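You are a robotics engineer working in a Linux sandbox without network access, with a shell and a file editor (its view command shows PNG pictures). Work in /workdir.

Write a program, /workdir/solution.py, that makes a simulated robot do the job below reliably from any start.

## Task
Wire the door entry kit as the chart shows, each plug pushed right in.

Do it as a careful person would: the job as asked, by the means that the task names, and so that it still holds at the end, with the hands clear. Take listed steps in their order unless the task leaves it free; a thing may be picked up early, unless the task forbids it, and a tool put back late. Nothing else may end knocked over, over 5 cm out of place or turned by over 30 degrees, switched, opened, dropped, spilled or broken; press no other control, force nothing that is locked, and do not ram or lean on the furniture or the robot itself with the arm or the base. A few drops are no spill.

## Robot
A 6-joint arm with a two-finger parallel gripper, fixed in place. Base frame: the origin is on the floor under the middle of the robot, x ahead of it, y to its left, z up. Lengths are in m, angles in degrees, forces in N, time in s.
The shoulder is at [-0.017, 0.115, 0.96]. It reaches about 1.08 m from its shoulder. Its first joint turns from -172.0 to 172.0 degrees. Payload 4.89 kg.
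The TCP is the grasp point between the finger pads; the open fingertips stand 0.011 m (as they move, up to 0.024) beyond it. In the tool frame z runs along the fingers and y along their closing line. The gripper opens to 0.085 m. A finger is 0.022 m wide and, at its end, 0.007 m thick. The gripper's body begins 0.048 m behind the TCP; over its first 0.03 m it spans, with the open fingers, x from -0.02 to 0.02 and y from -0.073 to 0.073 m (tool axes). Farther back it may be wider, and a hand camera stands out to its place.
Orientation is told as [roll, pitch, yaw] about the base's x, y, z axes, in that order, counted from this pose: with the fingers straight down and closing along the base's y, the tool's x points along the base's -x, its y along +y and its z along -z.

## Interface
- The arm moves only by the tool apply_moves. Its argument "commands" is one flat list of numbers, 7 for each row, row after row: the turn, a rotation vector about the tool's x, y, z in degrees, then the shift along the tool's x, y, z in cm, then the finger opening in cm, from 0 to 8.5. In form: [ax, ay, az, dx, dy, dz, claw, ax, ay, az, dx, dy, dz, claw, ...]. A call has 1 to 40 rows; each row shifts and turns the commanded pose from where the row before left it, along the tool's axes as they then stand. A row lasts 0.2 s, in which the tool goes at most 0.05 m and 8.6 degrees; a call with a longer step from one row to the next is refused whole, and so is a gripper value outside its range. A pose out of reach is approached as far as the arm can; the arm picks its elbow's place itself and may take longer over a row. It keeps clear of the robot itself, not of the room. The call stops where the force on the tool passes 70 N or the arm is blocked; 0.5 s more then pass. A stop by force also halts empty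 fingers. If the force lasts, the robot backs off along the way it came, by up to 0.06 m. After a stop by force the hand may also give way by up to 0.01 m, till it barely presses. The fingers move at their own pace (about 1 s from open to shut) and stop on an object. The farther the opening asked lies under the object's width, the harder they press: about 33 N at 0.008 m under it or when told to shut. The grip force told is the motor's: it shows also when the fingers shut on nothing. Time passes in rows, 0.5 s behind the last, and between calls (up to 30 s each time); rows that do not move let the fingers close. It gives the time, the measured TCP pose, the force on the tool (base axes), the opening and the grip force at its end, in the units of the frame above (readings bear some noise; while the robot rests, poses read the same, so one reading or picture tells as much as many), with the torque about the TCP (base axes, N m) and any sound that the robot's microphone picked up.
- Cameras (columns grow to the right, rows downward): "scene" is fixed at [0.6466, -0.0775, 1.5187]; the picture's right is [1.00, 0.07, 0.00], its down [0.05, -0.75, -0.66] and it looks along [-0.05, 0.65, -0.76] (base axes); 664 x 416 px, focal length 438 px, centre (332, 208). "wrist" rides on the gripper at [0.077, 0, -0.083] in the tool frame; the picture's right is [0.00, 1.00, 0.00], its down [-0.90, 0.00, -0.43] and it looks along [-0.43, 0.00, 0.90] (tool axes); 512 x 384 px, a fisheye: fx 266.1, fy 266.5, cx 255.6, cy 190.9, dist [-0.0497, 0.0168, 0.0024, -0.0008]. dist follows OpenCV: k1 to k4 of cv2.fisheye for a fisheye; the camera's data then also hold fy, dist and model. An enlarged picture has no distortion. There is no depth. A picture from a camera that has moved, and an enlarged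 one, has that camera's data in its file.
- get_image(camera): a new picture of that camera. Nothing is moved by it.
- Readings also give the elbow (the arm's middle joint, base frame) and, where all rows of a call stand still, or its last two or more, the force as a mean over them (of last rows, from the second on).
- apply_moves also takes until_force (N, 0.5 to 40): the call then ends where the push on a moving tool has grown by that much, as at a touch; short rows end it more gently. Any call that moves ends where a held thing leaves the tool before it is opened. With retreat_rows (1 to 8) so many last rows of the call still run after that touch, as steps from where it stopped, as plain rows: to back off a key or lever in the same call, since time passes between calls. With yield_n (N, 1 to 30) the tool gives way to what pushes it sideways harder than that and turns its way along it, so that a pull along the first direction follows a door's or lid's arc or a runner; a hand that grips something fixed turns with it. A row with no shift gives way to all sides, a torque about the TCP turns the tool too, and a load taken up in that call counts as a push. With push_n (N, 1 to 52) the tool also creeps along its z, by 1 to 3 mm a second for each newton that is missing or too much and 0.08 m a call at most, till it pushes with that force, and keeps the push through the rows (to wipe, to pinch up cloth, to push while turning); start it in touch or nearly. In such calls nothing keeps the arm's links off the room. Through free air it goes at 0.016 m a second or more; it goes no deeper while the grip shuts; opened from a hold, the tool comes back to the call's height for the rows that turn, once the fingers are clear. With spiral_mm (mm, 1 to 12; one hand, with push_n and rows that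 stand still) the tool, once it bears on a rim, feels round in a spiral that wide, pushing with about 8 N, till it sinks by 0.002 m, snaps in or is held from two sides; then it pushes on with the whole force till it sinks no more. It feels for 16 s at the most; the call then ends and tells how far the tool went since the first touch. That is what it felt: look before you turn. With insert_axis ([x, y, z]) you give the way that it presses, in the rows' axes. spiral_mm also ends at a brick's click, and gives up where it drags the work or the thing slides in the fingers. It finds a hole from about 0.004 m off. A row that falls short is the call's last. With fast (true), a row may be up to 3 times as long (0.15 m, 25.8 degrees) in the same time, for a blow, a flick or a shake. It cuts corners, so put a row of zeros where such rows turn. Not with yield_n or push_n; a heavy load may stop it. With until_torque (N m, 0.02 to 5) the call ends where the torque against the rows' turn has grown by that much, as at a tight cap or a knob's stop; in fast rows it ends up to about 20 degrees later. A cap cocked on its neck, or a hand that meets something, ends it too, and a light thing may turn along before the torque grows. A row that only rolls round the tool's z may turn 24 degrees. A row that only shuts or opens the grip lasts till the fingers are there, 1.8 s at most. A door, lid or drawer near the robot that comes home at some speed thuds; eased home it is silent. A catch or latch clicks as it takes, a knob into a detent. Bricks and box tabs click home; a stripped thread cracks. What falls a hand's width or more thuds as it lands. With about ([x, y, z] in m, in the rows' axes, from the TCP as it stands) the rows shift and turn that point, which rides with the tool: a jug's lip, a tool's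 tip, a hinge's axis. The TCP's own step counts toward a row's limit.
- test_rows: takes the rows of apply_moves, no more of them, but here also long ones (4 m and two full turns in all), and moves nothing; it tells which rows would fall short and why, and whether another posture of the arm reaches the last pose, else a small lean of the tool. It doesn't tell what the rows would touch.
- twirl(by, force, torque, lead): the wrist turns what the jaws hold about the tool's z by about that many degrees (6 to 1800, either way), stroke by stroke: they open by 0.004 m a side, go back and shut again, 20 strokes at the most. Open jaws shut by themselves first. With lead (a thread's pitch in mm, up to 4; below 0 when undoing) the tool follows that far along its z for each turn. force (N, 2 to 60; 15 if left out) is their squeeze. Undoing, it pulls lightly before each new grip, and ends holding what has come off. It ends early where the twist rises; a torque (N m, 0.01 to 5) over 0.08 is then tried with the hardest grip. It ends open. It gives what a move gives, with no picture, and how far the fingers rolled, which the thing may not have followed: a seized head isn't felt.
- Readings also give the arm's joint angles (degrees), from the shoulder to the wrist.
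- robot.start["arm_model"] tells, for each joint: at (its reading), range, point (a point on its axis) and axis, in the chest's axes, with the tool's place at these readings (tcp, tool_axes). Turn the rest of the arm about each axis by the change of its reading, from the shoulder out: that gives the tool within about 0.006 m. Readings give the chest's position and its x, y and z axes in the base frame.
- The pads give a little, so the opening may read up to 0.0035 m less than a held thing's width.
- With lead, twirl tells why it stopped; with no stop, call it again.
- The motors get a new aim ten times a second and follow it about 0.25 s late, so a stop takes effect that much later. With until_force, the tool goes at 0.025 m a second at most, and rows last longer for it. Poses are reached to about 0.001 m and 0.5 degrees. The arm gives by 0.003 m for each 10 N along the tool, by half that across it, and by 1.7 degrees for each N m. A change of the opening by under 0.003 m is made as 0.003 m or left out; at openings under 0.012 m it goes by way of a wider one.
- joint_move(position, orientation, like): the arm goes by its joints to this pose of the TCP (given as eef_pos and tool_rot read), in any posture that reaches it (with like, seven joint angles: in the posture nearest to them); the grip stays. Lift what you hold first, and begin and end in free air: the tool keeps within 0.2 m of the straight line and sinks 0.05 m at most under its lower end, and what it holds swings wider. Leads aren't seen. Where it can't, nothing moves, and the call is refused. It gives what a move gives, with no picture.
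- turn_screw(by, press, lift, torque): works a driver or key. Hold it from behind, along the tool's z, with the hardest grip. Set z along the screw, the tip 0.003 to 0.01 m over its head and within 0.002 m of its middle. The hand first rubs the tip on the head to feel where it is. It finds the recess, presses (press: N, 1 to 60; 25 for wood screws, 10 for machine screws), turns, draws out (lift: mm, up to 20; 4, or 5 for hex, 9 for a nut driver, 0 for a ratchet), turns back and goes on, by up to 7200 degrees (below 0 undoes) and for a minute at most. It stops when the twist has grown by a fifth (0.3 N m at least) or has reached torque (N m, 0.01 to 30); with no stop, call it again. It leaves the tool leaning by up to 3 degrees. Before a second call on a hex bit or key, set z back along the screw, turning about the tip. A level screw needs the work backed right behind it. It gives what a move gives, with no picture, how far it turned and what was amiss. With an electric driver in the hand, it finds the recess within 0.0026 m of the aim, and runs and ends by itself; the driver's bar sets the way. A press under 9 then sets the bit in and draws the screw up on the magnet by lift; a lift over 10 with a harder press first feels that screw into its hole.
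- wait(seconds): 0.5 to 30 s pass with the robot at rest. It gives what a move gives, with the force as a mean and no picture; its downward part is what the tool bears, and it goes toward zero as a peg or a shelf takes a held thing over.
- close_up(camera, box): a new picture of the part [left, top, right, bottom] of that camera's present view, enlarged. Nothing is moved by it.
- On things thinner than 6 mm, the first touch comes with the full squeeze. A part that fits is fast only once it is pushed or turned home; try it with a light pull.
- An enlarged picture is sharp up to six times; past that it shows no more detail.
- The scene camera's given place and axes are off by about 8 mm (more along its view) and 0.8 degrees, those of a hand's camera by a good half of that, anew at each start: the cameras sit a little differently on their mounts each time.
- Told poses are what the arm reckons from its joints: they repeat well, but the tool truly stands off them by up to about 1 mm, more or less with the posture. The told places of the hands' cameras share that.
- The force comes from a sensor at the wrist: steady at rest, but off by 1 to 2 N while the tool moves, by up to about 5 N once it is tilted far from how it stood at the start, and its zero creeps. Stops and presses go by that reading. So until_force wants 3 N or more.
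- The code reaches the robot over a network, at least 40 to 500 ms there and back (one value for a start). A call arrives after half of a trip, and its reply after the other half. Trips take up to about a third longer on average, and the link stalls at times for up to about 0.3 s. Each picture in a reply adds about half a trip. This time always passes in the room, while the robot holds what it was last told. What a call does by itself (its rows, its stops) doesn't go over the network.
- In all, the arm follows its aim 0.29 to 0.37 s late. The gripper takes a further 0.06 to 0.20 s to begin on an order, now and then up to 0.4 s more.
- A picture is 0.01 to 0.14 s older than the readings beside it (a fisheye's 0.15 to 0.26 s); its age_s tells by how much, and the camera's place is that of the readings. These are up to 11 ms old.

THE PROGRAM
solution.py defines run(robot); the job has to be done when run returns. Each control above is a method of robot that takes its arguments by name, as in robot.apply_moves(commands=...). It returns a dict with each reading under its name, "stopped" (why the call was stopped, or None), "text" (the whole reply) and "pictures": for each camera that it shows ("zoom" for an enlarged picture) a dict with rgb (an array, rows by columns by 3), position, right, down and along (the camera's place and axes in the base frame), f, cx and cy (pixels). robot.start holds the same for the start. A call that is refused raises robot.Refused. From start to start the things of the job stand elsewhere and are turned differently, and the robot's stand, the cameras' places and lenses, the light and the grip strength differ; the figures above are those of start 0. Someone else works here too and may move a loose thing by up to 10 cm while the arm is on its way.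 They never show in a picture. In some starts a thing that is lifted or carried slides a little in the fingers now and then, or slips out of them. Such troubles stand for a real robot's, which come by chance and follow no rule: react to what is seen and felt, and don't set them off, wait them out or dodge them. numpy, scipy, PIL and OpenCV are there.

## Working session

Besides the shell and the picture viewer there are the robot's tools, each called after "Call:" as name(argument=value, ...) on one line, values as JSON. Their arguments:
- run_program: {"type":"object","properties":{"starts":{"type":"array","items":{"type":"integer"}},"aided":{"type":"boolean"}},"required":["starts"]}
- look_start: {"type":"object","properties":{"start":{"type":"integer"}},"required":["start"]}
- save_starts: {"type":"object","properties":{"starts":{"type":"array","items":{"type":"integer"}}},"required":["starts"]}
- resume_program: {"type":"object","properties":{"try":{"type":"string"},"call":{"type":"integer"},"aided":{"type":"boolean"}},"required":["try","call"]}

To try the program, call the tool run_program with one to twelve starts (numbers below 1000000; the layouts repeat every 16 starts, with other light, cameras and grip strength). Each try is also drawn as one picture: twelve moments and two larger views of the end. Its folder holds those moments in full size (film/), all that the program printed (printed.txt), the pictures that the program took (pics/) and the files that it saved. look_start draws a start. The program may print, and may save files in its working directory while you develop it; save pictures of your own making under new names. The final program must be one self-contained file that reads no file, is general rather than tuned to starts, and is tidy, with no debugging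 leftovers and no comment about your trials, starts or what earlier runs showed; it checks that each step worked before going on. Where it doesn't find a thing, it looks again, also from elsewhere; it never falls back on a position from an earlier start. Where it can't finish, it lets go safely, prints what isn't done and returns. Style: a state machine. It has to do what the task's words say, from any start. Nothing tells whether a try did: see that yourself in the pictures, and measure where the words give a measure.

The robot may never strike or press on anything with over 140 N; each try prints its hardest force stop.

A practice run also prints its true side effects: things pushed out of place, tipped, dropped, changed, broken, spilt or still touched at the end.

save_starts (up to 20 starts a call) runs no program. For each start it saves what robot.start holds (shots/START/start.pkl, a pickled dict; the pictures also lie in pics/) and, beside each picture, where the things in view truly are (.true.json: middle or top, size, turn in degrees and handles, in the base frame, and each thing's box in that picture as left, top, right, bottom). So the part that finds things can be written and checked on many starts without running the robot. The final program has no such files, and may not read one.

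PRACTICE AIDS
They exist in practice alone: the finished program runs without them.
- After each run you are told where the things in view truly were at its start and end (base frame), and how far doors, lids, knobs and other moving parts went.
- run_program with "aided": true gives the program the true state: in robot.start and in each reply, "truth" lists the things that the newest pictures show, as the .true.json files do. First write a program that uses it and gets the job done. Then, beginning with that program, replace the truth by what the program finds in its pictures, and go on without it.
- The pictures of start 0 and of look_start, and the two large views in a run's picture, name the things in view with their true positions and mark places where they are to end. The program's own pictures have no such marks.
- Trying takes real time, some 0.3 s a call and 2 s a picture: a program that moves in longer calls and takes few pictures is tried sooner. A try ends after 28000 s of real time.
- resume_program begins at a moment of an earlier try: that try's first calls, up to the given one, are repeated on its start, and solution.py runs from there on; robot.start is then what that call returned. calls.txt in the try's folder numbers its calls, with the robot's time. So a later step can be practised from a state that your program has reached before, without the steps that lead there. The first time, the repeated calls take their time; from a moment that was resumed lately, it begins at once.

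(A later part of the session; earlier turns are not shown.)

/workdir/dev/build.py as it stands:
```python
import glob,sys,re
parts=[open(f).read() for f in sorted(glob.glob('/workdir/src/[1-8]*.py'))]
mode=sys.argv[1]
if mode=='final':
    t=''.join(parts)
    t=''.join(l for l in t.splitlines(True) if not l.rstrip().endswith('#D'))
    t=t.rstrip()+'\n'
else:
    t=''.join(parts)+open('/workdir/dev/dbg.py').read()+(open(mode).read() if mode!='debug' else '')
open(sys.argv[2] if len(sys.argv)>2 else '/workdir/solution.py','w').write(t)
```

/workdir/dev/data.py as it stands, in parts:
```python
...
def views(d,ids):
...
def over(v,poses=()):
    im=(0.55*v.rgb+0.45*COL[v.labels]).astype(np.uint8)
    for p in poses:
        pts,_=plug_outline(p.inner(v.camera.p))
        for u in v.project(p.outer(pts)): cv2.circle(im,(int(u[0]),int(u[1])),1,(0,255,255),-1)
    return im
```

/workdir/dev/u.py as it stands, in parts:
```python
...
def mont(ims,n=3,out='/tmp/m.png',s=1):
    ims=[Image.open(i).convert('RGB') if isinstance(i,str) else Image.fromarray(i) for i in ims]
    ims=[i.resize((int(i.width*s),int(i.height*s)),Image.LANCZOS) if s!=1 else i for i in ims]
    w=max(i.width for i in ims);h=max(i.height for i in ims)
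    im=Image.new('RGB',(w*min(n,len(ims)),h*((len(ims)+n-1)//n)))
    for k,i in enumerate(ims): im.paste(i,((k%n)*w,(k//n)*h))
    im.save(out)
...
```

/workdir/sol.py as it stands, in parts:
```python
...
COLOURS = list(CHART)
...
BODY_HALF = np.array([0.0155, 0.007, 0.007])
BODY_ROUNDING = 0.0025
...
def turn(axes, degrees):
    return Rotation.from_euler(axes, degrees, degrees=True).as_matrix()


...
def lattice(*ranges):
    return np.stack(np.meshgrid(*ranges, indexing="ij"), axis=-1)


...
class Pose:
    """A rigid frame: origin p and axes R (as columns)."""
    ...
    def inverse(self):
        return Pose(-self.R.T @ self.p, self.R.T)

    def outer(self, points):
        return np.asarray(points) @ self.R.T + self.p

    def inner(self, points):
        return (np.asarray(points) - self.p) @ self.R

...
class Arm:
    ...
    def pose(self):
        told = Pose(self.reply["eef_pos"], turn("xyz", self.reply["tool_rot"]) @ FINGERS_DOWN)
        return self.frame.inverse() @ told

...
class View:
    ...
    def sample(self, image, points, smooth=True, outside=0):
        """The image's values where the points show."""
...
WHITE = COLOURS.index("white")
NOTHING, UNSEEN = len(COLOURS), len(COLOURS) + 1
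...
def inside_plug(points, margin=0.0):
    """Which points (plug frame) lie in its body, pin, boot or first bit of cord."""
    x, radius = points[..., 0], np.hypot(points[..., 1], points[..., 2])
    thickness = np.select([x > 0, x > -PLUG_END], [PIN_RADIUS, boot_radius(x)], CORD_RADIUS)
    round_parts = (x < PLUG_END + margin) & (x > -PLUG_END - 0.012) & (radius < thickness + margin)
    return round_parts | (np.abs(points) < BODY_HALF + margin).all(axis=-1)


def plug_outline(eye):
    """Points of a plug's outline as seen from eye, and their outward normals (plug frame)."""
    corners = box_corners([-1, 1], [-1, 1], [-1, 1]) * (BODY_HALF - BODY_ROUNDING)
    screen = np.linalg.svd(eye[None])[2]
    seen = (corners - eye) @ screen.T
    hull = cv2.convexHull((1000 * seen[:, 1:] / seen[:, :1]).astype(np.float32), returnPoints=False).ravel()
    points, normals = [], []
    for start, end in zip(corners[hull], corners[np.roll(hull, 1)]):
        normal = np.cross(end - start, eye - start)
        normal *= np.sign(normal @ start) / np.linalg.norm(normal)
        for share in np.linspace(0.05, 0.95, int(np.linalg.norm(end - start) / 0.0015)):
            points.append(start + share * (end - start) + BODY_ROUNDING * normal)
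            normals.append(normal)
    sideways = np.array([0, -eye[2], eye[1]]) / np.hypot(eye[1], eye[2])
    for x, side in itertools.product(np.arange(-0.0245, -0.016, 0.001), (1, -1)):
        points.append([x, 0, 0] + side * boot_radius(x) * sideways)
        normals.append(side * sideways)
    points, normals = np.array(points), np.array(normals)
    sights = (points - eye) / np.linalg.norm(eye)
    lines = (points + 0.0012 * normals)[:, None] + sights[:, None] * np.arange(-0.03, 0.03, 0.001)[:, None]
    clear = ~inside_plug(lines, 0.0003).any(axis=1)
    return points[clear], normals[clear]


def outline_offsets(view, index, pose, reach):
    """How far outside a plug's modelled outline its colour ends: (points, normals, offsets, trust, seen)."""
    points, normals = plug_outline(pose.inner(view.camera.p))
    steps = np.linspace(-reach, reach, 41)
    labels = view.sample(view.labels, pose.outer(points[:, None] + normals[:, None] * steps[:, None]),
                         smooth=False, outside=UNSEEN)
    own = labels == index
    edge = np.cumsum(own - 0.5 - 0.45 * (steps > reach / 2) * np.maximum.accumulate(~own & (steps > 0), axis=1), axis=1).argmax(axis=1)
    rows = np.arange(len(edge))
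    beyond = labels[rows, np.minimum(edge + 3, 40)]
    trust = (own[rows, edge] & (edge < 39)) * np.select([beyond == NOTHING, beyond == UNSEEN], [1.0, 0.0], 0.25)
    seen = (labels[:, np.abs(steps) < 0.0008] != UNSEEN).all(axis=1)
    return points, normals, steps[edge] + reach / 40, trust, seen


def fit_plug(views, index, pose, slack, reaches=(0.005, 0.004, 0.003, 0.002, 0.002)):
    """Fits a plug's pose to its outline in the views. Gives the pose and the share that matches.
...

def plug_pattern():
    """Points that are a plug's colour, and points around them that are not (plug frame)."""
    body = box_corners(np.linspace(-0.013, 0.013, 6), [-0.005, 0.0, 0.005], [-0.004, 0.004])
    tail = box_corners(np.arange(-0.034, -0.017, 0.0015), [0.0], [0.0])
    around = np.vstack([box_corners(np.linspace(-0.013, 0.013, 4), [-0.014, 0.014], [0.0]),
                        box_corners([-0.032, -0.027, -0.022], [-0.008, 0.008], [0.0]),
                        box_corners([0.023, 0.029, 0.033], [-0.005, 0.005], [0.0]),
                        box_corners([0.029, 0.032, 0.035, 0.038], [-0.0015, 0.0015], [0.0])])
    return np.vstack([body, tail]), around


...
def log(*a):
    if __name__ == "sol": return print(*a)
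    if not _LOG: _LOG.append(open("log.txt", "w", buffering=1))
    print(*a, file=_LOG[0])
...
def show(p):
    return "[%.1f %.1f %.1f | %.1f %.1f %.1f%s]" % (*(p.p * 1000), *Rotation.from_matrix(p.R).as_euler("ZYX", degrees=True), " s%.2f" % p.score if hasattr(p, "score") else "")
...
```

Call:
run_program(starts=[0,1,3,13], aided=true)

```text
start 0: the program ran to its end; ended at 1154 s after 728 calls; force stops 0; side effects: none; picture: runs/010_start0/film.png
truly, at the start (base frame, m): red lead middle [0.415, 0.615, 0.744]; red plug middle [0.489, 0.715, 0.747], turned -57.0 degrees; red plug middle [0.523, 0.629, 0.747], turned -52.0 degrees; blue lead middle [0.584, 0.486, 0.746]; blue plug middle [0.608, 0.575, 0.747], turned -21.0 degrees; blue plug middle [0.692, 0.543, 0.747], turned -21.0 degrees; green lead middle [0.37, 0.687, 0.744]; green plug middle [0.391, 0.807, 0.747], turned -29.0 degrees; green plug middle [0.463, 0.748, 0.747], turned -29.0 degrees; yellow lead middle [0.738, 0.216, 0.743]; yellow plug middle [0.726, 0.332, 0.747], turned -17.0 degrees; yellow plug middle [0.812, 0.306, 0.747], turned -17.0 degrees; orange lead middle [0.494, 0.425, 0.742]; orange plug middle [0.592, 0.487, 0.747], turned -81.0 degrees; orange plug middle [0.606, 0.398, 0.747], turned -81.0 degrees; white lead middle [0.481, 0.555, 0.744]
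truly, at the end (base frame, m): red lead middle [0.44, 0.715, 0.754]; red plug middle [0.427, 0.851, 0.775], turned -45.0 degrees; red plug middle [0.576, 0.702, 0.774], turned -44.0 degrees; blue lead middle [0.479, 0.672, 0.757]; blue plug middle [0.479, 0.798, 0.773], turned -44.0 degrees; blue plug middle [0.626, 0.652, 0.774], turned -45.0 degrees; green lead middle [0.525, 0.659, 0.763]; green plug middle [0.529, 0.749, 0.774], turned -45.0 degrees; green plug middle [0.651, 0.626, 0.773], turned -46.0 degrees; yellow lead middle [0.608, 0.536, 0.757]; yellow plug middle [0.751, 0.527, 0.774], turned -45.0 degrees; orange lead middle [0.667, 0.47, 0.758]; orange plug middle [0.677, 0.601, 0.775], turned -45.0 degrees; orange plug middle [0.8, 0.478, 0.774], turned -45.0 degrees; white lead middle [0.709, 0.435, 0.755]; white plug middle [0.702, 0.575, 0.774], turned -44.0 degrees
All six leads are wired.

start 1: the program ran to its end; ended at 3713 s after 2213 calls; force stops 0; side effects: none; picture: runs/010_start1/film.png
truly, at the start (base frame, m): red lead middle [0.326, 0.591, 0.743]; red plug middle [0.366, 0.7, 0.747], turned -43.0 degrees; red plug middle [0.432, 0.639, 0.747], turned -43.0 degrees; blue lead middle [0.496, 0.414, 0.743]; blue plug middle [0.545, 0.517, 0.747], turned -47.0 degrees; blue plug middle [0.607, 0.452, 0.747], turned -53.0 degrees; green lead middle [0.227, 0.626, 0.743]; green plug middle [0.223, 0.742, 0.747], turned -21.0 degrees; green plug middle [0.307, 0.711, 0.747], turned -21.0 degrees; yellow lead middle [0.622, 0.188, 0.743]; yellow plug middle [0.689, 0.283, 0.747], turned -58.0 degrees; yellow plug middle [0.737, 0.207, 0.747], turned -58.0 degrees; orange lead middle [0.537, 0.309, 0.743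]; orange plug middle [0.621, 0.394, 0.747], turned -63.0 degrees; orange plug middle [0.65, 0.31, 0.747], turned -68.0 degrees; white lead middle [0.388, 0.428, 0.743]
truly, at the end (base frame, m): red lead middle [0.367, 0.636, 0.755]; red plug middle [0.356, 0.779, 0.773], turned -43.0 degrees; red plug middle [0.504, 0.632, 0.774], turned -46.0 degrees; blue lead middle [0.399, 0.509, 0.743]; blue plug middle [0.357, 0.629, 0.747], turned -15.0 degrees; blue plug middle [0.525, 0.574, 0.747], turned -45.0 degrees; green lead middle [0.419, 0.516, 0.745]; green plug middle [0.409, 0.629, 0.747], turned -39.0 degrees; green plug middle [0.563, 0.555, 0.747], turned -65.0 degrees; yellow lead middle [0.537, 0.465, 0.76]; yellow plug middle [0.53, 0.605, 0.773], turned -43.0 degrees; yellow plug middle [0.68, 0.457, 0.774], turned -45.0 degrees; orange lead middle [0.595, 0.397, 0.757]; orange plug middle [0.607, 0.53, 0.774], turned -44.0 degrees; orange plug middle [0.725, 0.403, 0.775], turned -46.0 degrees; white lead middle [0.619, 0.33, 0.749]
Not done: blue lead to READER, blue lead to port 3, green lead to KEYPAD, green lead to port 4, orange lead to STRIKE, white lead to port 6

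start 3: the program ran to its end; ended at 3155 s after 1728 calls; force stops 0; side effects: none; picture: runs/010_start3/film.png
truly, at the start (base frame, m): red lead middle [0.409, 0.431, 0.744]; red plug middle [0.462, 0.541, 0.747], turned -47.0 degrees; red plug middle [0.517, 0.461, 0.747], turned -47.0 degrees; blue lead middle [0.591, 0.322, 0.743]; blue plug middle [0.607, 0.437, 0.747], turned -31.0 degrees; blue plug middle [0.684, 0.391, 0.747], turned -31.0 degrees; green lead middle [0.33, 0.589, 0.743]; green plug middle [0.407, 0.676, 0.747], turned -64.0 degrees; green plug middle [0.446, 0.595, 0.747], turned -64.0 degrees; yellow lead middle [0.664, 0.101, 0.741]; yellow plug middle [0.726, 0.199, 0.747], turned -55.0 degrees; yellow plug middle [0.778, 0.125, 0.747], turned -55.0 degrees; orange lead middle [0.675, 0.247, 0.743]; orange plug middle [0.712, 0.357, 0.747], turned -41.0 degrees; orange plug middle [0.78, 0.298, 0.747], turned -41.0 degrees; white lead middle [0.497, 0.431, 0.743]
truly, at the end (base frame, m): red lead middle [0.368, 0.562, 0.75]; red plug middle [0.426, 0.709, 0.774], turned -45.0 degrees; red plug middle [0.478, 0.466, 0.749], turned -94.0 degrees; blue lead middle [0.461, 0.398, 0.745]; blue plug middle [0.428, 0.571, 0.747], turned -11.0 degrees; blue plug middle [0.604, 0.292, 0.747], turned -115.0 degrees; green lead middle [0.473, 0.42, 0.743]; green plug middle [0.508, 0.529, 0.747], turned -40.0 degrees; green plug middle [0.577, 0.474, 0.747], turned -42.0 degrees; yellow lead middle [0.608, 0.395, 0.759]; yellow plug middle [0.601, 0.536, 0.774], turned -45.0 degrees; yellow plug middle [0.75, 0.385, 0.774], turned -45.0 degrees; orange lead middle [0.668, 0.327, 0.756]; orange plug middle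 [0.677, 0.46, 0.774], turned -45.0 degrees; orange plug middle [0.8, 0.337, 0.774], turned -45.0 degrees; white lead middle [0.628, 0.271, 0.743]
Not done: red lead to port 1, blue lead to READER, blue lead to port 3, green lead to KEYPAD, green lead to port 4, white lead to SOUNDER, white lead to port 6

start 13: the program ran to its end; ended at 3433 s after 1590 calls; force stops 0; side effects: none; picture: runs/010_start13/film.png
truly, at the start (base frame, m): red lead middle [0.43, 0.468, 0.744]; red plug middle [0.478, 0.574, 0.747], turned -47.0 degrees; red plug middle [0.539, 0.508, 0.747], turned -47.0 degrees; blue lead middle [0.594, 0.359, 0.743]; blue plug middle [0.644, 0.467, 0.747], turned -50.0 degrees; blue plug middle [0.707, 0.388, 0.747], turned -50.0 degrees; green lead middle [0.3, 0.682, 0.743]; green plug middle [0.356, 0.784, 0.747], turned -52.0 degrees; green plug middle [0.412, 0.714, 0.747], turned -52.0 degrees; yellow lead middle [0.695, 0.188, 0.743]; yellow plug middle [0.744, 0.294, 0.747], turned -43.0 degrees; yellow plug middle [0.803, 0.228, 0.747], turned -48.0 degrees; orange lead middle [0.679, 0.309, 0.744]; orange plug middle [0.672, 0.426, 0.747], turned -18.0 degrees; orange plug middle [0.757, 0.395, 0.747], turned -19.0 degrees; white lead middle [0.508, 0.479, 0.743]
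truly, at the end (base frame, m): red lead middle [0.471, 0.601, 0.756]; red plug middle [0.462, 0.744, 0.774], turned -43.0 degrees; red plug middle [0.61, 0.597, 0.773], turned -46.0 degrees; blue lead middle [0.48, 0.566, 0.75]; blue plug middle [0.514, 0.692, 0.774], turned -44.0 degrees; blue plug middle [0.607, 0.567, 0.748], turned -57.0 degrees; green lead middle [0.581, 0.515, 0.765]; green plug middle [0.686, 0.52, 0.774], turned -47.0 degrees; green plug middle [0.564, 0.642, 0.774], turned -42.0 degrees; yellow lead middle [0.65, 0.421, 0.78]; yellow plug middle [0.636, 0.57, 0.774], turned -43.0 degrees; yellow plug middle [0.786, 0.421, 0.774], turned -45.0 degrees; orange lead middle [0.703, 0.364, 0.755]; orange plug middle [0.713, 0.494, 0.774], turned -44.0 degrees; orange plug middle [0.836, 0.372, 0.774], turned -45.0 degrees; white lead middle [0.72, 0.33, 0.76]
Not done: blue lead to port 3, white lead to SOUNDER, white lead to port 6
```

```bash
cd /workdir; python3 dev/sum.py '010_*' | cut -c1-2600
```

```text
== 010_start0 finish call 727 pic 242 t 1151 real 1233 | All six leads are wired. | Fmax 30.2 grip ['32.6']
    w:SOU, w:6, g:4, g:KEY, r:POW w10.5 <STOP stopped in row 13: the force on the tool>@177/62 back_off@181/62, r:POW w10.6 <STOP stopped in row 6: the force on the tool c>@206/71 <STOP stopped in row 4: the force on the tool c>@208/71 put_down@210/71 <STOP stopped in row 17: the force on the tool>@210/71 back_off@212/71, r:POW w10.4 <STOP stopped in row 15: the force on the tool>@230/79 back_off@233/79, r:POW w8.6, r:1, b:REA, b:3, o:STR slid(-0.1,0.2,-13,m0.81)@402/132 put_down@404/133 back_off@406/133, y:2 slid(-2.1,3.0,-18,m0.86)@431/142 put_down@434/143 back_off@436/143, y:2 slid(1.4,-1.1,-13,m0.69)@462/152, y:EXI slid(-2.5,3.1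,-18,m0.80)@500/163 put_down@502/164 back_off@504/164, y:EXI, o:STR slid(-0.4,-0.1,-15,m0.92)@564/184 put_down@566/185 back_off@568/185, o:STR slid(-0.2,-0.0,-16,m0.92)@593/194 put_down@595/195 back_off@597/195, o:STR, o:5 w9.8 <STOP stopped in row 15: the force on the tool>@650/214 back_off@655/214, o:5 w8.6
== 010_start1 finish call 2212 pic 699 t 3710 real 3567 | Not done: blue lead to READER, blue lead to port 3, green lead to KEYPAD, green lead to port 4, orange lead to STRIKE, white lead to port 6 | Fmax 55.1 grip ['44.1']
    r:POW slid(0.9,-0.6,-16,m0.90)@44/19 NOSNAP@48/20 slid(-0.9,0.3,-15,m0.89)@48/20 MISS@57/22 slid(-0.9,0.3,-17,m0.83)@58/22 put_down@60/23 back_off@62/23, r:1 slid(2.5,-1.8,-16,m0.94)@87/32 NOSNAP@91/33 NOSNAP@102/35 MISS@111/37 NOSNAP@116/38, r:1 slid(1.0,-0.6,-16,m1.00)@150/49 NOSNAP@155/50 slid(-2.8,-0.0,1,m0.92)@155/50 slid(-2.9,-0.0,1,m0.96)@162/51 NOSNAP@166/52 NOSNAP@180/54 slid(-2.1,0.0,0,m0.90)@180/54 slid(-2.0,0.0,0,m0.86)@187/55 NOSNAP@191/56 slid(-3.7,-0.3,27,m0.92)@191/56 slid(-3.4,-0.1,27,m0.96)@199/57 NOSNAP@203/58 put_down@211/60 <STOP stopped in row 17: the force on the tool>@211/60 back_off@213/60, r:1 slid(2.6,-2.1,-17,m0.86)@239/69 NOSNAP@244/70 NOSNAP@255/72, r:1, r:POW slid(-2.7,0.6,-16,m0.96)@329/94 MISS@332/95 MISS@336/96 MISS@341/97 NOSNAP@350/98, r:POW, b:REA slid(0.2,0.6,-18,m0.86)@412/119 put_down@414/120 back_off@416/120, w:SOU w12.2 back_off@439/129, o:5 slid(-2.4,1.5,-18,m0.65)@465/138 MISS@469/139 slid(1.7,-2.6,-14,m0.96)@470/139 put_down@472/140 back_off@474/140, o:STR slid(-0.8,0.3,-17,m0.94)@499/149 MISS@502/150 slid(0.3,-1.0,-15,m0.94)@503/150 put_down@505/151 back_off@507/151, w:SOU w8.4 back_off@529/160, w:SOU slid(-4.1,-0.2,-1,m1.00)@555/169, w:6 phantom@577/176 search@593/184, w:6 phantom@619/197 search@635/205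, w:6 phantom@661/218, w:6 phantom@677/226 search@693/234, w:6 phantom@719/247, w:6 phantom@735/255, b:REA slid(2.4,-0.4,-18,m0.83)@765/267 NOSNAP@772/268, b:REA slid(0.4,0.7,-17,m0.81)@807/279 NOSNAP@811/280, b:REA slid(0.8,0.6,-18,m0.82)@846/291 put_down@848/292 back_off@850/292, b:REA slid(1.1,0.5,-18,m0.82)@875/301 NOSNAP@881/302 NOSNAP@895/304 NOSNAP@906/306 slid(-2.7,0.8,-20,m0.79)@906/306 NOSNAP@917/308 slid(-1.3,-1.5,-16,m0.92)@917/308 slid(-1.3,-1.8,-20,m0.79)@923/309 put_down@925/310 back_off@927/310, b:REA slid(1.9,-0.3,-17,m0.85)@953/319 NOSNAP@957/320, b:REA tug@984/330 put_down@988/330 back_off@990/330, b:REA slid(2.8,-0.4,-18,m0.82)@1016/339 NOSNAP@1020/340, b:3 slid(1.1,1.8,-20,m0.55)@1056/351 put_down@1058/352 back_off@1060/352, o:STR slid(0.9,-1.7,-14,m0.79)@1086/361 MISS@1090/362 MISS@1095/363 slid(0.1,0.4,-14,m0.92)@1096/363 put_down@1098/364 back_off@1100/364, o:STR slid(-1.4,0.1,-15,m0.81)@1126/373 MISS@1129/374 slid(0.8,-0.4,-15,m0.94)@1130/374 put_down@1132/375 back_off@1134/375, o:STR slid(2.0,-1.5,-16,m0.93)@1159/384 MISS@1164/385 slid(-0.8,0.6,-17,m0.89)@1165/385 put_down@1167/386 back_off@1169/386, o:STR tug@1187/394 put_down@1192/394 back_off@1194/394, o:STR slid(-1.3,0.7,-18,m0.74)@1219/403 MISS@1223/404 slid(0.6,-1.1,-15,m0.97)@1224/404 put_down@1226/405 back_off@1228/405, o:
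== 010_start3 finish call 1727 pic 565 t 3152 real 3309 | Not done: red lead to port 1, blue lead to READER, blue lead to port 3, green lead to KEYPAD, green lead to port 4, white lead to SOUNDER, white lead to port 6 | Fmax 37.4 grip ['32.6']
    w:SOU slid(-2.0,1.1,-19,m0.86)@43/19 put_down@45/20 back_off@47/20, b:REA slid(-2.2,2.3,-20,m0.86)@72/29 put_down@74/30 back_off@76/30, b:REA slid(0.8,-1.4,-17,m0.77)@102/39 MISS@107/40 slid(-0.9,1.7,-18,m0.88)@108/40 put_down@110/41 back_off@112/41, b:REA slid(-2.9,2.1,-20,m0.81)@137/50 put_down@139/51 back_off@141/51, b:REA <STOP stopped in row 6: the force on the tool c>@159/59 back_off@162/59, b:REA tug@180/67 put_down@184/67 back_off@186/67, w:SOU slid(-2.5,1.7,-19,m0.89)@212/76 put_down@214/77 back_off@216/77, w:SOU slid(-1.2,1.3,-21,m0.74)@242/86 put_down@244/87 back_off@246/87, w:SOU slid(-0.9,0.3,-20,m0.74)@272/96 MISS@275/97 slid(1.2,-1.0,-20,m0.90)@276/97 put_down@278/98 back_off@280/98, w:SOU tug@298/106 put_down@303/106 <STOP stopped in row 16: the force on the tool>@303/106 back_off@305/106, w:SOU slid(-0.9,-1.1,-19,m0.52)@331/115 MISS@335/116 slid(0.2,-0.8,-16,m0.74)@336/116 put_down@338/117 back_off@340/117, w:6 slid(-0.3,0.4,-19,m0.82)@366/126 put_down@368/127 back_off@370/127, g:4 slid(-1.8,0.1,-21,m0.74)@396/136 put_down@398/137 back_off@400/137, g:4 slid(-0.2,0.1,-19,m0.78)@426/146 put_down@428/147 back_off@430/147, g:4 slid(-2.0,0.8,-19,m0.78)@455/156 put_down@457/157 back_off@459/157, g:4 slid(-0.2,2.1,-19,m0.83)@485/166 put_down@487/167 back_off@489/167, g:4 slid(-1.8,1.1,-19,m0.82)@514/176 put_down@516/177 back_off@518/177, g:4 tug@536/185 put_down@540/185 back_off@542/185, g:4 slid(-0.0,-1.7,-18,m0.79)@568/194 MISS@573/195 MISS@579/196 MISS@585/197 slid(-0.2,0.3,-20,m0.92)@586/197 put_down@588/198 back_off@590/198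, g:4 tug@608/206 put_down@612/206 back_off@614/206, g:4 slid(0.3,-0.2,-18,m0.85)@639/215 put_down@641/216 back_off@643/216, g:KEY slid(-2.0,1.9,-21,m0.82)@669/225 put_down@671/226 back_off@673/226, g:KEY slid(-2.6,1.4,-20,m0.86)@698/235 put_down@700/236 back_off@702/236, g:KEY slid(-2.2,-1.1,-17,m0.90)@727/245 MISS@730/246 MISS@735/247 MISS@742/248 MISS@746/249 MISS@750/250 put_down@753/251 back_off@755/251, b:REA w13.9 back_off@777/260, r:POW w8.8 slid(-2.4,1.9,-20,m0.86)@803/269 put_down@805/270 back_off@807/270, r:POW slid(-2.6,2.2,-20,m0.82)@833/279 put_down@835/280 back_off@837/280, r:POW slid(-2.4,2.4,-20,m0.88)@862/289 put_down@864/290 back_off@866/290, r:POW slid(-1.1,1.1,-18,m0.85)@892/299 put_down@894/300 back_off@896/300, r:POW slid(-0.7,1.4,-19,m0.78)@922/309 MISS@926/310 slid(0.5,0.2,-19,m0.87)@927/310 put_down@929/311 back_off@931/311, r:POW tug@949/319 put_down@953/319 back_off@955/319, r:POW slid(-0.2,0.0,-19,m0.96)@980/328 MISS@984/329 MISS@992/330 MISS@1000/331 slid(0.7,-1.4,-22,m0.92)@1001/331 put
== 010_start13 finish call 1589 pic 509 t 3429 real 3247 | Not done: blue lead to port 3, white lead to SOUNDER, white lead to port 6 | Fmax 60.4 grip ['26.1']
    w:SOU slid(-2.3,0.8,-19,m0.74)@44/19 put_down@46/20 back_off@48/20, r:POW, r:1 slid(0.1,-1.7,-15,m0.87)@110/40 NOSNAP@116/41 slid(-2.1,-0.1,0,m0.85)@116/41, r:1, b:REA back_off@177/62, b:REA slid(-2.9,1.6,-17,m0.97)@203/71 MISS@210/72 MISS@217/73 MISS@221/74 MISS@225/75 MISS@229/76 put_down@232/77 back_off@234/77, b:REA slid(0.8,-1.4,-17,m0.86)@260/86 NOSNAP@265/87 slid(-10.2,0.1,-18,m1.00)@265/87, w:SOU slid(-1.6,-0.5,-19,m0.66)@300/98 put_down@302/99 back_off@304/99, b:REA slid(-0.6,-0.2,-16,m0.92)@330/108 MISS@336/109 MISS@340/110 MISS@345/111 MISS@349/112 MISS@353/113 put_down@356/114 back_off@358/114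, b:REA slid(0.1,-0.1,-17,m0.78)@384/123 MISS@388/124 slid(-0.6,0.3,-19,m0.83)@389/124 put_down@391/125 back_off@393/125, b:REA slid(-0.9,1.3,-18,m0.78)@418/134 MISS@421/135 MISS@425/136 MISS@429/137 slid(0.6,-1.0,-21,m0.87)@430/137 put_down@432/138 back_off@434/138, b:REA tug@452/146 put_down@456/146 back_off@458/146, b:REA slid(0.5,-1.2,-16,m0.89)@484/155 NOSNAP@489/156 slid(-8.0,0.5,21,m0.91)@489/156 slid(-7.3,0.5,20,m0.83)@497/157 NOSNAP@501/158 slid(-3.6,-0.2,1,m0.89)@501/158, b:REA, b:3 slid(0.9,-0.6,-18,m0.94)@567/179 put_down@569/180 back_off@571/180, b:3 slid(2.2,-0.2,-18,m0.67)@597/189 NOSNAP@604/190 slid(-9.3,0.2,-16,m0.72)@604/190, b:3 slid(1.1,-0.8,-18,m0.67)@639/201 NOSNAP@643/202 slid(-7.5,0.3,2,m0.83)@643/202, o:STR slid(0.5,-2.2,-16,m1.00)@678/213 put_down@680/214 back_off@682/214, o:STR, o:5 slid(-7.8,-0.9,-15,m0.94)@745/234 NOSNAP@749/235 slid(-3.1,-0.1,0,m0.97)@749/235 slid(-3.2,-0.1,1,m0.97)@755/236 NOSNAP@759/237 MISS@767/239 NOSNAP@772/240, o:5, w:SOU slid(-3.8,1.9,-21,m0.66)@846/262 put_down@848/263 back_off@850/263, w:SOU slid(-2.4,1.0,-19,m0.74)@876/272 put_down@878/273 back_off@880/273, w:SOU slid(-0.4,-1.5,-18,m0.82)@905/282 put_down@907/283 back_off@909/283, w:SOU tug@927/291 put_down@932/291 back_off@934/291, g:4 slid(-1.4,0.8,-18,m0.74)@959/300 put_down@961/301 back_off@963/301, g:4 slid(-0.0,-1.7,-17,m0.81)@989/310 NOSNAP@993/311 slid(-6.1,0.9,20,m0.92)@993/311 slid(-7.4,0.6,20,m0.85)@1000/312 NOSNAP@1004/313 slid(-4.0,-0.2,1,m0.94)@1004/313, g:KEY slid(-1.9,1.0,-2,m0.73)@1039/324, g:4 <STOP stopped in row 2: the force on the tool c>@1072/335 put_down@1073/335 <STOP stopped in row 4: the force on the tool c>@1073/335 back_off@1075/335, g:4 w16.8 slid(-1.5,1.1,-18,m0.93)@1101/344 put_down@1103/345 back_off@1105/345, g:4 w8.1 slid(1.2,-0.4,-18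,m0.72)@1130/354 NOSNAP@1134/355 slid(-7.5,0.5,2,m0.88)@1134/355, g:4 slid(5.4,1.2,-3,m0.71)@1169/366, y:2 slid(6.0,-1.4,16,m0.85)@1204/377 NOSNAP@1209/378 slid(-10.0,-1.7,-18,m0.50
```

```bash
cd /workdir && for s in 0 1 3; do grep "  hold" runs/010_start$s/log.txt | head -11 | cut -c1-150; echo; done; python3 - <<'E'
from dev.data import *
V=views('runs/010_start1',[20,33])+views('runs/010_start3',[30,137])
mont([v.rgb for v in V],4,s=0.7)
E
```

```text
  hold [299.8 -34.3 32.5 | 90.3 -0.0 -0.2] d [-0.0 0.6 0.0 | -0.1 0.2 -0.0] 0.91 
  hold [89.8 -35.4 33.5 | 90.0 -0.2 0.0] d [-1.3 0.5 -0.1 | -0.0 0.5 -0.0] 0.81 
  hold [17.6 -34.4 34.6 | 90.4 -0.3 0.0] d [0.0 0.6 0.0 | -0.1 0.3 0.0] 1.0 T[1.1, -0.0, 0.0] 88
  hold [-155.8 -36.3 33.0 | 90.0 0.0 0.2] d [-0.0 0.6 0.0 | -0.1 0.0 -0.0] 1.0 T[0.6, 1.9, -0.4] 88
  hold [-301.2 -36.7 33.6 | 90.5 0.1 0.3] d [-0.5 0.6 -0.2 | 0.1 0.2 -0.0] 1.0 T[1.0, 2.2, -0.8] 89
  hold [-90.4 -35.2 34.2 | 89.8 -0.4 0.1] d [-0.3 0.7 -0.1 | 0.2 -0.2 -0.0] 1.0 T[1.0, 0.4, 0.6] 90
  hold [-226.6 -36.8 34.4 | 90.1 -0.3 0.1] d [0.5 0.4 -0.0 | -0.0 -0.2 -0.0] 1.0 T[0.4, 0.4, 0.3] 95
  hold [-17.9 -35.3 33.9 | 89.7 0.2 0.1] d [0.0 0.4 -0.0 | -0.1 -0.0 -0.0] 0.85 T[0.4, 0.2, -0.2] 88
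  hold [227.9 -34.9 34.3 | 90.1 -0.1 0.4] d [-0.1 0.5 0.2 | -0.2 -12.8 0.1] 0.81 T[0.7, 1.3, 1.2] 91
  hold [-53.9 -36.1 34.2 | 89.9 0.4 0.1] d [-2.1 0.3 3.0 | -0.1 -18.3 0.0] 0.86 T[0.9, 3.1, -1.6] 90
  hold [-52.9 -35.5 33.9 | 90.0 -0.1 -0.2] d [1.4 0.6 -1.1 | -0.2 -13.1 0.0] 0.69 T[0.3, -1.0, 1.9] 91

  hold [-300.1 -34.7 33.8 | 90.0 0.0 0.0] d [0.9 0.4 -0.6 | -0.1 -15.8 0.0] 0.9 T[0.5, -0.5, 0.2] 89
  hold [-300.1 -23.3 34.1 | 90.1 0.2 -0.0] d [-0.9 0.0 0.3 | 0.1 -15.1 -0.0] 0.89 T[-0.5, 0.5, -0.0] 73
  hold [-299.5 -36.5 34.0 | 90.1 0.0 0.0] d [-0.4 0.2 0.0 | -0.0 0.4 0.0] 0.86 T[-0.3, -0.3, 0.4] 73
  hold [-300.5 -34.8 33.6 | 90.1 0.1 -0.1] d [-0.9 0.1 0.3 | 0.1 -17.1 -0.0] 0.83 T[-0.1, 0.7, -0.5] 73
  hold [-89.7 -35.7 33.9 | 90.1 0.1 -0.0] d [2.5 0.1 -1.8 | -0.1 -16.0 0.1] 0.94 T[-0.2, -2.0, 1.4] 88
  hold [-89.9 -22.2 34.0 | 90.0 0.3 0.2] d [-1.2 0.2 0.0 | -0.1 0.4 0.0] 0.92 T[0.1, -0.5, 1.4] 72
  hold [-89.4 -35.5 34.5 | 90.0 -0.1 -0.4] d [-1.0 0.2 0.0 | 0.0 0.3 -0.0] 0.86 T[0.3, -0.8, 1.9] 72
  hold [-89.9 -23.1 36.3 | 89.9 0.6 0.0] d [-0.6 0.2 0.1 | -0.0 0.3 0.0] 0.82 T[0.1, -0.1, 1.0] 72
  hold [-90.2 -35.6 33.8 | 89.9 0.1 0.1] d [-0.5 0.1 0.1 | 0.0 0.3 -0.0] 0.82 T[0.3, -0.5, 1.6] 72
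  hold [-89.7 -35.6 34.3 | 90.0 0.1 -0.1] d [-0.3 0.1 0.1 | 0.0 0.2 0.0] 0.86 T[0.6, 0.1, 1.0] 73
  hold [-90.2 -20.9 39.7 | 89.4 0.5 0.2] d [0.3 0.3 -0.0 | -0.0 0.2 0.0] 0.87 T[0.6, -0.4, 0.7] 72

  hold [299.6 -36.0 33.5 | 90.0 0.2 0.1] d [-2.0 0.4 1.1 | -0.2 -18.8 0.1] 0.86 
  hold [-225.1 -36.1 34.9 | 90.0 -0.4 0.3] d [-2.2 0.4 2.3 | -0.2 -19.5 0.1] 0.86 T[0.8, 2.6, -1.9] 90
  hold [-225.5 -35.2 34.2 | 90.2 -0.0 0.0] d [0.8 0.3 -1.4 | -0.2 -17.3 0.1] 0.77 T[1.1, 0.2, 1.5] 89
  hold [-226.1 -35.3 33.7 | 90.2 0.0 0.0] d [-0.9 0.2 1.7 | -0.1 -18.0 0.0] 0.88 T[1.0, 1.2, -0.2] 72
  hold [-226.4 -35.5 33.4 | 90.4 0.3 -0.0] d [-2.9 0.4 2.1 | -0.2 -20.5 0.1] 0.81 T[0.7, 4.1, -2.3] 89
  hold [299.6 -36.5 34.5 | 90.0 0.0 -0.3] d [-2.5 0.2 1.7 | -0.2 -19.4 0.1] 0.89 
  hold [300.4 -36.1 33.9 | 89.7 -0.1 -0.1] d [-1.2 0.4 1.3 | -0.1 -20.6 0.1] 0.74 
  hold [300.3 -34.8 33.6 | 90.1 -0.1 0.3] d [-0.9 0.3 0.3 | -0.1 -19.7 0.1] 0.74 
  hold [300.1 -35.6 33.7 | 90.0 -0.0 -0.2] d [1.2 0.2 -1.0 | -0.3 -19.9 0.1] 0.9 
  hold [300.7 -36.3 33.5 | 89.9 -0.0 0.0] d [-0.9 0.2 -1.1 | -0.1 -18.6 0.0] 0.52 
  hold [300.5 -35.3 33.1 | 90.4 0.1 -0.3] d [0.2 0.3 -0.8 | -0.2 -16.4 0.1] 0.74 
```

View /tmp/m.png

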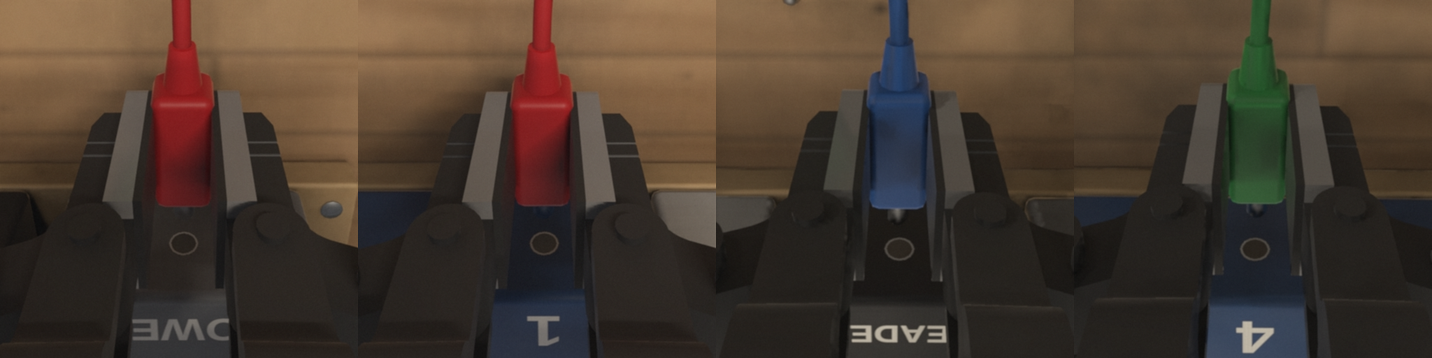

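```bash
cd /workdir && cat > dev/holds.py <<'E'
import re,sys,numpy as np,glob
def holds(d):
    out=[];first=False;pic=0
    for l in open(d+'/log.txt'):
        if re.match(r'\w+ call',l): pic=int(l.split()[4])
        if l.startswith('CHOOSE'): col=l.split()[1]
        if l.startswith('  grip'): first=True
        if l.startswith('  hold') and first:
            first=False
            B=[np.array([float(x) for x in b.replace('|','').replace(',',' ').split()]) for b in re.findall(r'\[([^\]]*)\]',l)]
            if len(B)==3: out.append((pic+1,col,B[0],B[2]+[-B[1][1],B[1][0],B[1][2]],float(l.split()[-1])))
    return out
E
python3 - <<'E'
from dev.holds import *
from dev.data import *
for s in (0,1,3,13):
    H=holds('runs/010_start%d'%s);E=np.array([[*h[3],h[4]] for h in H])
    print(s,len(E),np.median(E,0).round(1),E.std(0).round(2),[(h[0],h[3].round(1).tolist(),h[4]) for h,e in zip(H,E) if np.abs(e-np.median(E,0))[:3].max()>2.3 or abs(e[3]-90)>6])
ims=[]
for s,k in ((1,0),(3,0),(3,8),(13,3)):
    d='runs/010_start%d'%s;h=holds(d)[k];v=views(d,[h[0]])[0]
    P=Pose(h[2][:3]/1000,turn('ZYX',h[2][3:]))
    p,m=fit_plug([v],COLOURS.index(h[1]),P,[0.003, 0.0005, 0.001, 0.3, 4, 0.5]);print(show(P.inverse()@p),m,fit_plug.last[0])
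    ims.append(np.ascontiguousarray(over(v,[p])[40:330,170:350]))
mont(ims,4,s=2)
E
```

```text
0 15 [ 0.3  0.9  0.5 90. ] [0.28 0.68 0.78 2.01] []
1 38 [ 0.   0.3 -1.4 88.5] [0.33 1.   0.86 1.8 ] [(672, [0.3, -4.4, -0.7], 88.0)]
3 33 [ 0.7  0.7  0.7 89. ] [0.32 0.88 0.78 1.35] []
13 24 [-0.7 -0.8 -0.4 89. ] [0.25 2.17 0.68 1.41] [(235, [-0.6, -8.9, -0.7], 92.0), (367, [-0.6, 4.8, 1.0], 87.0)]
[0.3 0.4 -0.2 | -0.2 -0.0 0.0] 0.7589285714285713 -0.00023460992324005837
[0.6 0.4 0.0 | -0.2 -0.1 0.0] 0.625 -0.00014206714455845172
[0.3 0.3 0.0 | -0.1 -0.1 -0.0] 0.4464285714285714 -8.549648827705184e-05
[-0.1 0.1 -0.0 | -0.0 -0.3 -0.0] 0.49107142857142855 -0.00013153038762413546
```

View /tmp/m.png

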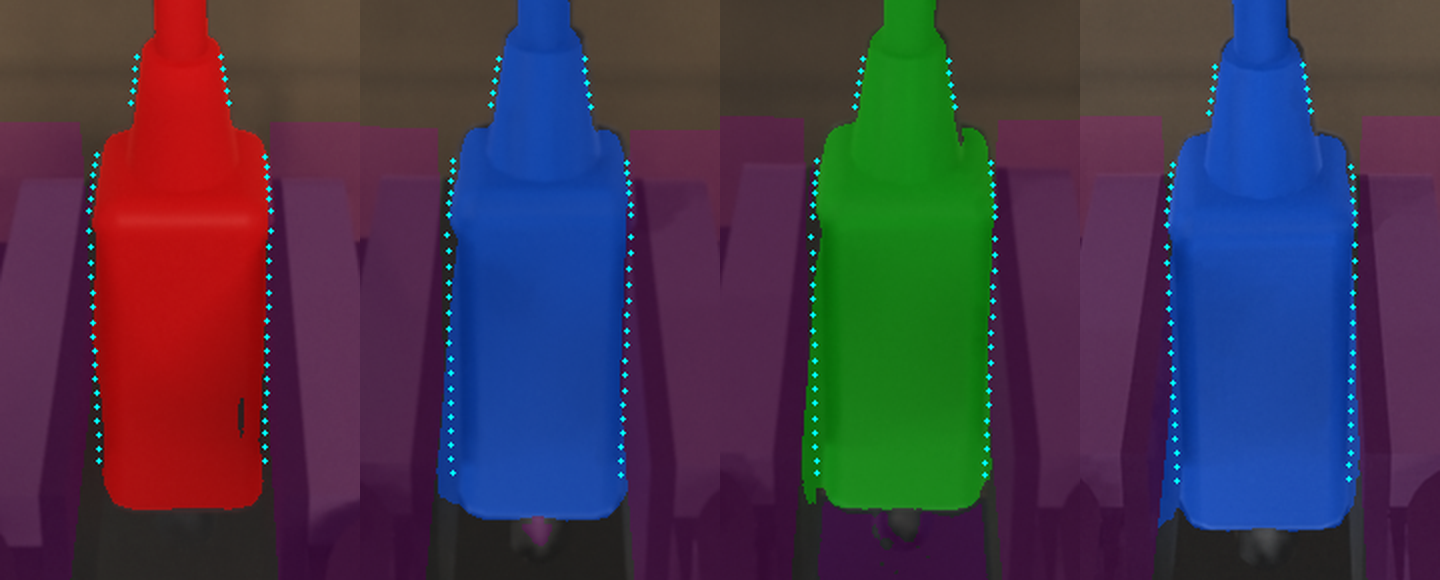

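```bash
cd /workdir && python3 - <<'E'
from dev.ed import sub
f='src/60_plug.py'
sub(f,'''    points, normals = [], []
    for start, end in zip(corners[hull], corners[np.roll(hull, 1)]):
        normal = np.cross(end - start, eye - start)
        normal *= np.sign(normal @ start) / np.linalg.norm(normal)
        for share in np.linspace(0.05, 0.95, int(np.linalg.norm(end - start) / 0.0015)):
            points.append(start + share * (end - start) + BODY_ROUNDING * normal)
            normals.append(normal)
''','''    starts, ends = corners[hull], corners[np.roll(hull, 1)]
    outward = np.cross(ends - starts, eye - starts)
    outward *= (np.sign((outward * starts).sum(axis=1)) / np.linalg.norm(outward, axis=1))[:, None]
    points, normals = [], []
    for start, end, normal, following in zip(starts, ends, outward, np.roll(outward, 1, axis=0)):
        for share in np.linspace(0, 1, 3 + int(np.linalg.norm(end - start) / 0.0018)):
            points.append(start + share * (end - start) + BODY_ROUNDING * normal)
            normals.append(normal)
        for share in (0.25, 0.5, 0.75) if normal @ following < 0.5 else ():
            blend = normal + share * (following - normal)
            normals.append(blend / np.linalg.norm(blend))
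            points.append(end + BODY_ROUNDING * normals[-1])
''')
sub(f,'''def plug_outline(eye):
    """Points of a plug's outline as seen from eye, and their outward normals (plug frame)."""''',
'''def plug_outline(eye, with_pin):
    """Points of a plug's outline as seen from eye, and their outward normals (plug frame)."""''')
sub(f,'''    clear = ~inside_plug(lines, 0.0003).any(axis=1)''','''    clear = ~(inside_plug(lines, 0.0003) & (with_pin | (lines[..., 0] < BODY_HALF[0]))).any(axis=1)''')
sub(f,'''plug_outline(pose.inner(view.camera.p))''','''plug_outline(pose.inner(view.camera.p), index == WHITE)''')
sub(f,'''def plug_pattern():''','''def body_ends(view, index, pose):
    """How far ahead of a plug's supposed rear and front end these show, seen from behind; None if it doesn't show."""
    cell = 0.0001
    along = np.arange(-0.05, 0.045, cell)
    plane = lattice(along, np.arange(-0.009, 0.009, cell), [0.0])[:, :, 0]
    labels = view.sample(view.labels, pose.outer(plane), smooth=False, outside=UNSEEN)
    widths = (labels == index).sum(axis=1) * cell
    runs, count = ndimage.label(ndimage.binary_closing(widths > 0.0102, iterations=10))
    body = along[runs == 1 + np.bincount(runs, minlength=2)[1:].argmax()]
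    if len(body) * cell < 0.02:
        return None
    eye = pose.inner(view.camera.p)
    points = plug_outline(eye, False)[0]
    shadows = eye + (points - eye) * (eye[2] / (eye[2] - points[:, 2]))[:, None]
    expected = shadows[np.abs(points[:, 1]) > 0.0049, 0]
    return np.array([body[0] - expected.min(), body[-1] - expected.max()])


def plug_pattern():''')
sub(f,'runs, count =','runs, _ =')
sub('dev/data.py','plug_outline(p.inner(v.camera.p))','plug_outline(p.inner(v.camera.p),False)')
E
python3 dev/build.py debug sol.py; python3 - <<'E'
from dev.holds import *
from dev.data import *
for s in (0,1,3,13):
    d='runs/010_start%d'%s;R=[]
    for h in holds(d):
        v=views(d,[h[0]])[0]
        P=Pose(h[2][:3]/1000,turn('ZYX',h[2][3:]))
        e=body_ends(v,COLOURS.index(h[1]),P)
        R.append([*(e*1000 if e is not None else (99,99)),h[3][1],h[3][2]])
    R=np.array(R);print(s,np.median(R,0).round(1),'len',(R[:,1]-R[:,0]).round(1),'\n rear',R[:,0].round(1))
    Z=[]
    for l in open(d+'/log.txt'):
        if l.startswith('  inspect') and '|' in l and l.split()[-1]=='90':
            Z.append([float(x) for x in re.findall(r'\[([^\]s]*)',l)[0].replace('|','').split()])
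    Z=np.array(Z);print('  flat z,pitch',np.percentile(Z[:,2],[5,25,50,75,95]).round(1),np.percentile(Z[:,4],[5,25,50,75,95]).round(1))
    S=np.array([[float(x) for x in re.findall(r'\[([^\]]*)',l)[0].split()] for l in open(d+'/log.txt') if l.startswith('  socket')]);ok=np.abs(S).sum(1)>0;print('  socket',ok.mean().round(2),S[ok].mean(0).round(2),S[ok].std(0).round(2))
E
```

```text
0 [-0.1 -9.2  0.9  0.5] len [  1.    1.2   0.3  -9.2   4.9  -8.    1.9   2.3   2.5 -14.3 -16.8 -18.  -17.3 -17.8 -17.1] 
 rear [-1.6 -0.5 -1.7 -2.1 -1.4 -1.1 -0.7 -0.1  1.2  0.5  0.5  0.9  1.1  1.1  0.8]
  flat z,pitch [6.1 7.  7.3 7.8 8. ] [-2.1 -2.  -1.1 -0.2  1. ]
  socket 1.0 [-0.44  0.    0.56] [0.18 0.   0.13]
1 [-1.1  0.4  0.3 -1.4] len [  1.6   1.    1.6   3.8   3.8   1.9   3.4 -13.6  -9.9   3.6   3.3   2.8   3.6   3.7   3.8 -11.  -10.4 -11.3 -10.6 -15.2 -15.1  -6.8   3.6   2.4   0.4   2.3   1.1  -0.    0.5   2.4   0.    2.5 -18.8
 -19.4 -10.1   2.1  -6.2 -16.6] 
 rear [-0.7 -0.3 -1.  -1.4 -1.6 -3.  -1.9 -0.9 -0.5 -1.3 -1.1 -1.8 -0.8 -1.1 -1.1  0.5 -1.1 -1.2  0.4 -0.7 -2.1 -0.8 -1.3 -1.8 -1.1 -1.1 -0.8 -1.6  0.1 -1.2 -1.  -0.8 -1.3 -1.1 -1.3 -0.1 -5.8 -0.1]
  flat z,pitch [6.8 7.2 7.7 8.4 8.8] [-4.3 -3.3 -2.2 -0.7 -0.4]
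  socket 1.0 [-0.36  0.    0.73] [0.13 0.   0.27]
3 [-1.2  0.1  0.7  0.7] len [  2.    4.    1.8   0.9   1.7   1.4   1.4   1.4   0.9   1.7   1.2   0.5   1.1 -16.3 -13.4 -16.2   0.  -14.2   2.1 -16.8 -16.5   1.9 -15.4   1.8   4.1   1.4   3.7   3.6 -15.7 -15.9   1.9   5.  -11.1] 
 rear [-1.2 -1.2 -1.3 -1.8 -0.6 -1.6 -1.4 -1.2 -1.6 -0.3 -0.5 -1.2 -3.4 -1.2 -1.1 -0.9 99.  -0.4 -0.8 -0.4 -3.1 -0.2 -0.7 -2.2 -1.8 -1.1 -1.5 -0.9  0.9  0.9 -1.3  0.3 -1.8]
  flat z,pitch [6.3 7.1 7.8 8.  8.3] [-2.5 -1.8 -1.2  0.4  1.2]
  socket 0.99 [-0.35  0.    0.4 ] [0.11 0.   0.2 ]
13 [-1.4 -0.1 -0.8 -0.4] len [  2.  -15.4   1.5   4.4   1.3   1.9   1.7   1.1  -5.  -16.1  -8.4 -14.7 -14.4  -7.    0.    0.9   1.3   1.2   1.7   2.5   2.7   0.    0.  -11.4] 
 rear [ -2.1  -0.8  -2.5  -1.5  -1.2  -0.7  -0.4  -0.9  -1.8  -2.4   0.1  -2.   -1.5 -10.2  99.   -1.   -1.9  -2.2  -1.6   0.8   6.5  99.   99.   -2.2]
  flat z,pitch [5.9 6.4 6.9 7.6 7.9] [-3.6 -2.2 -1.4 -0.1  1. ]
  socket 0.98 [-0.17  0.    0.73] [0.13 0.   0.27]
```

```bash
cd /workdir && python3 - <<'E'
from dev.holds import *
from dev.data import *
A=[];B=[]
for s,k in ((0,3),(0,9),(0,13),(1,7),(1,19),(3,16),(3,13),(13,1),(13,14),(13,21)):
    d='runs/010_start%d'%s;h=holds(d)[k];v=views(d,[h[0]])[0]
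    A.append(np.ascontiguousarray(v.rgb[20:380,180:335]));B.append(np.ascontiguousarray(COL[v.labels][20:380,180:335]))
mont(A+B,10,s=1)
E
```

```text
(no output)
```

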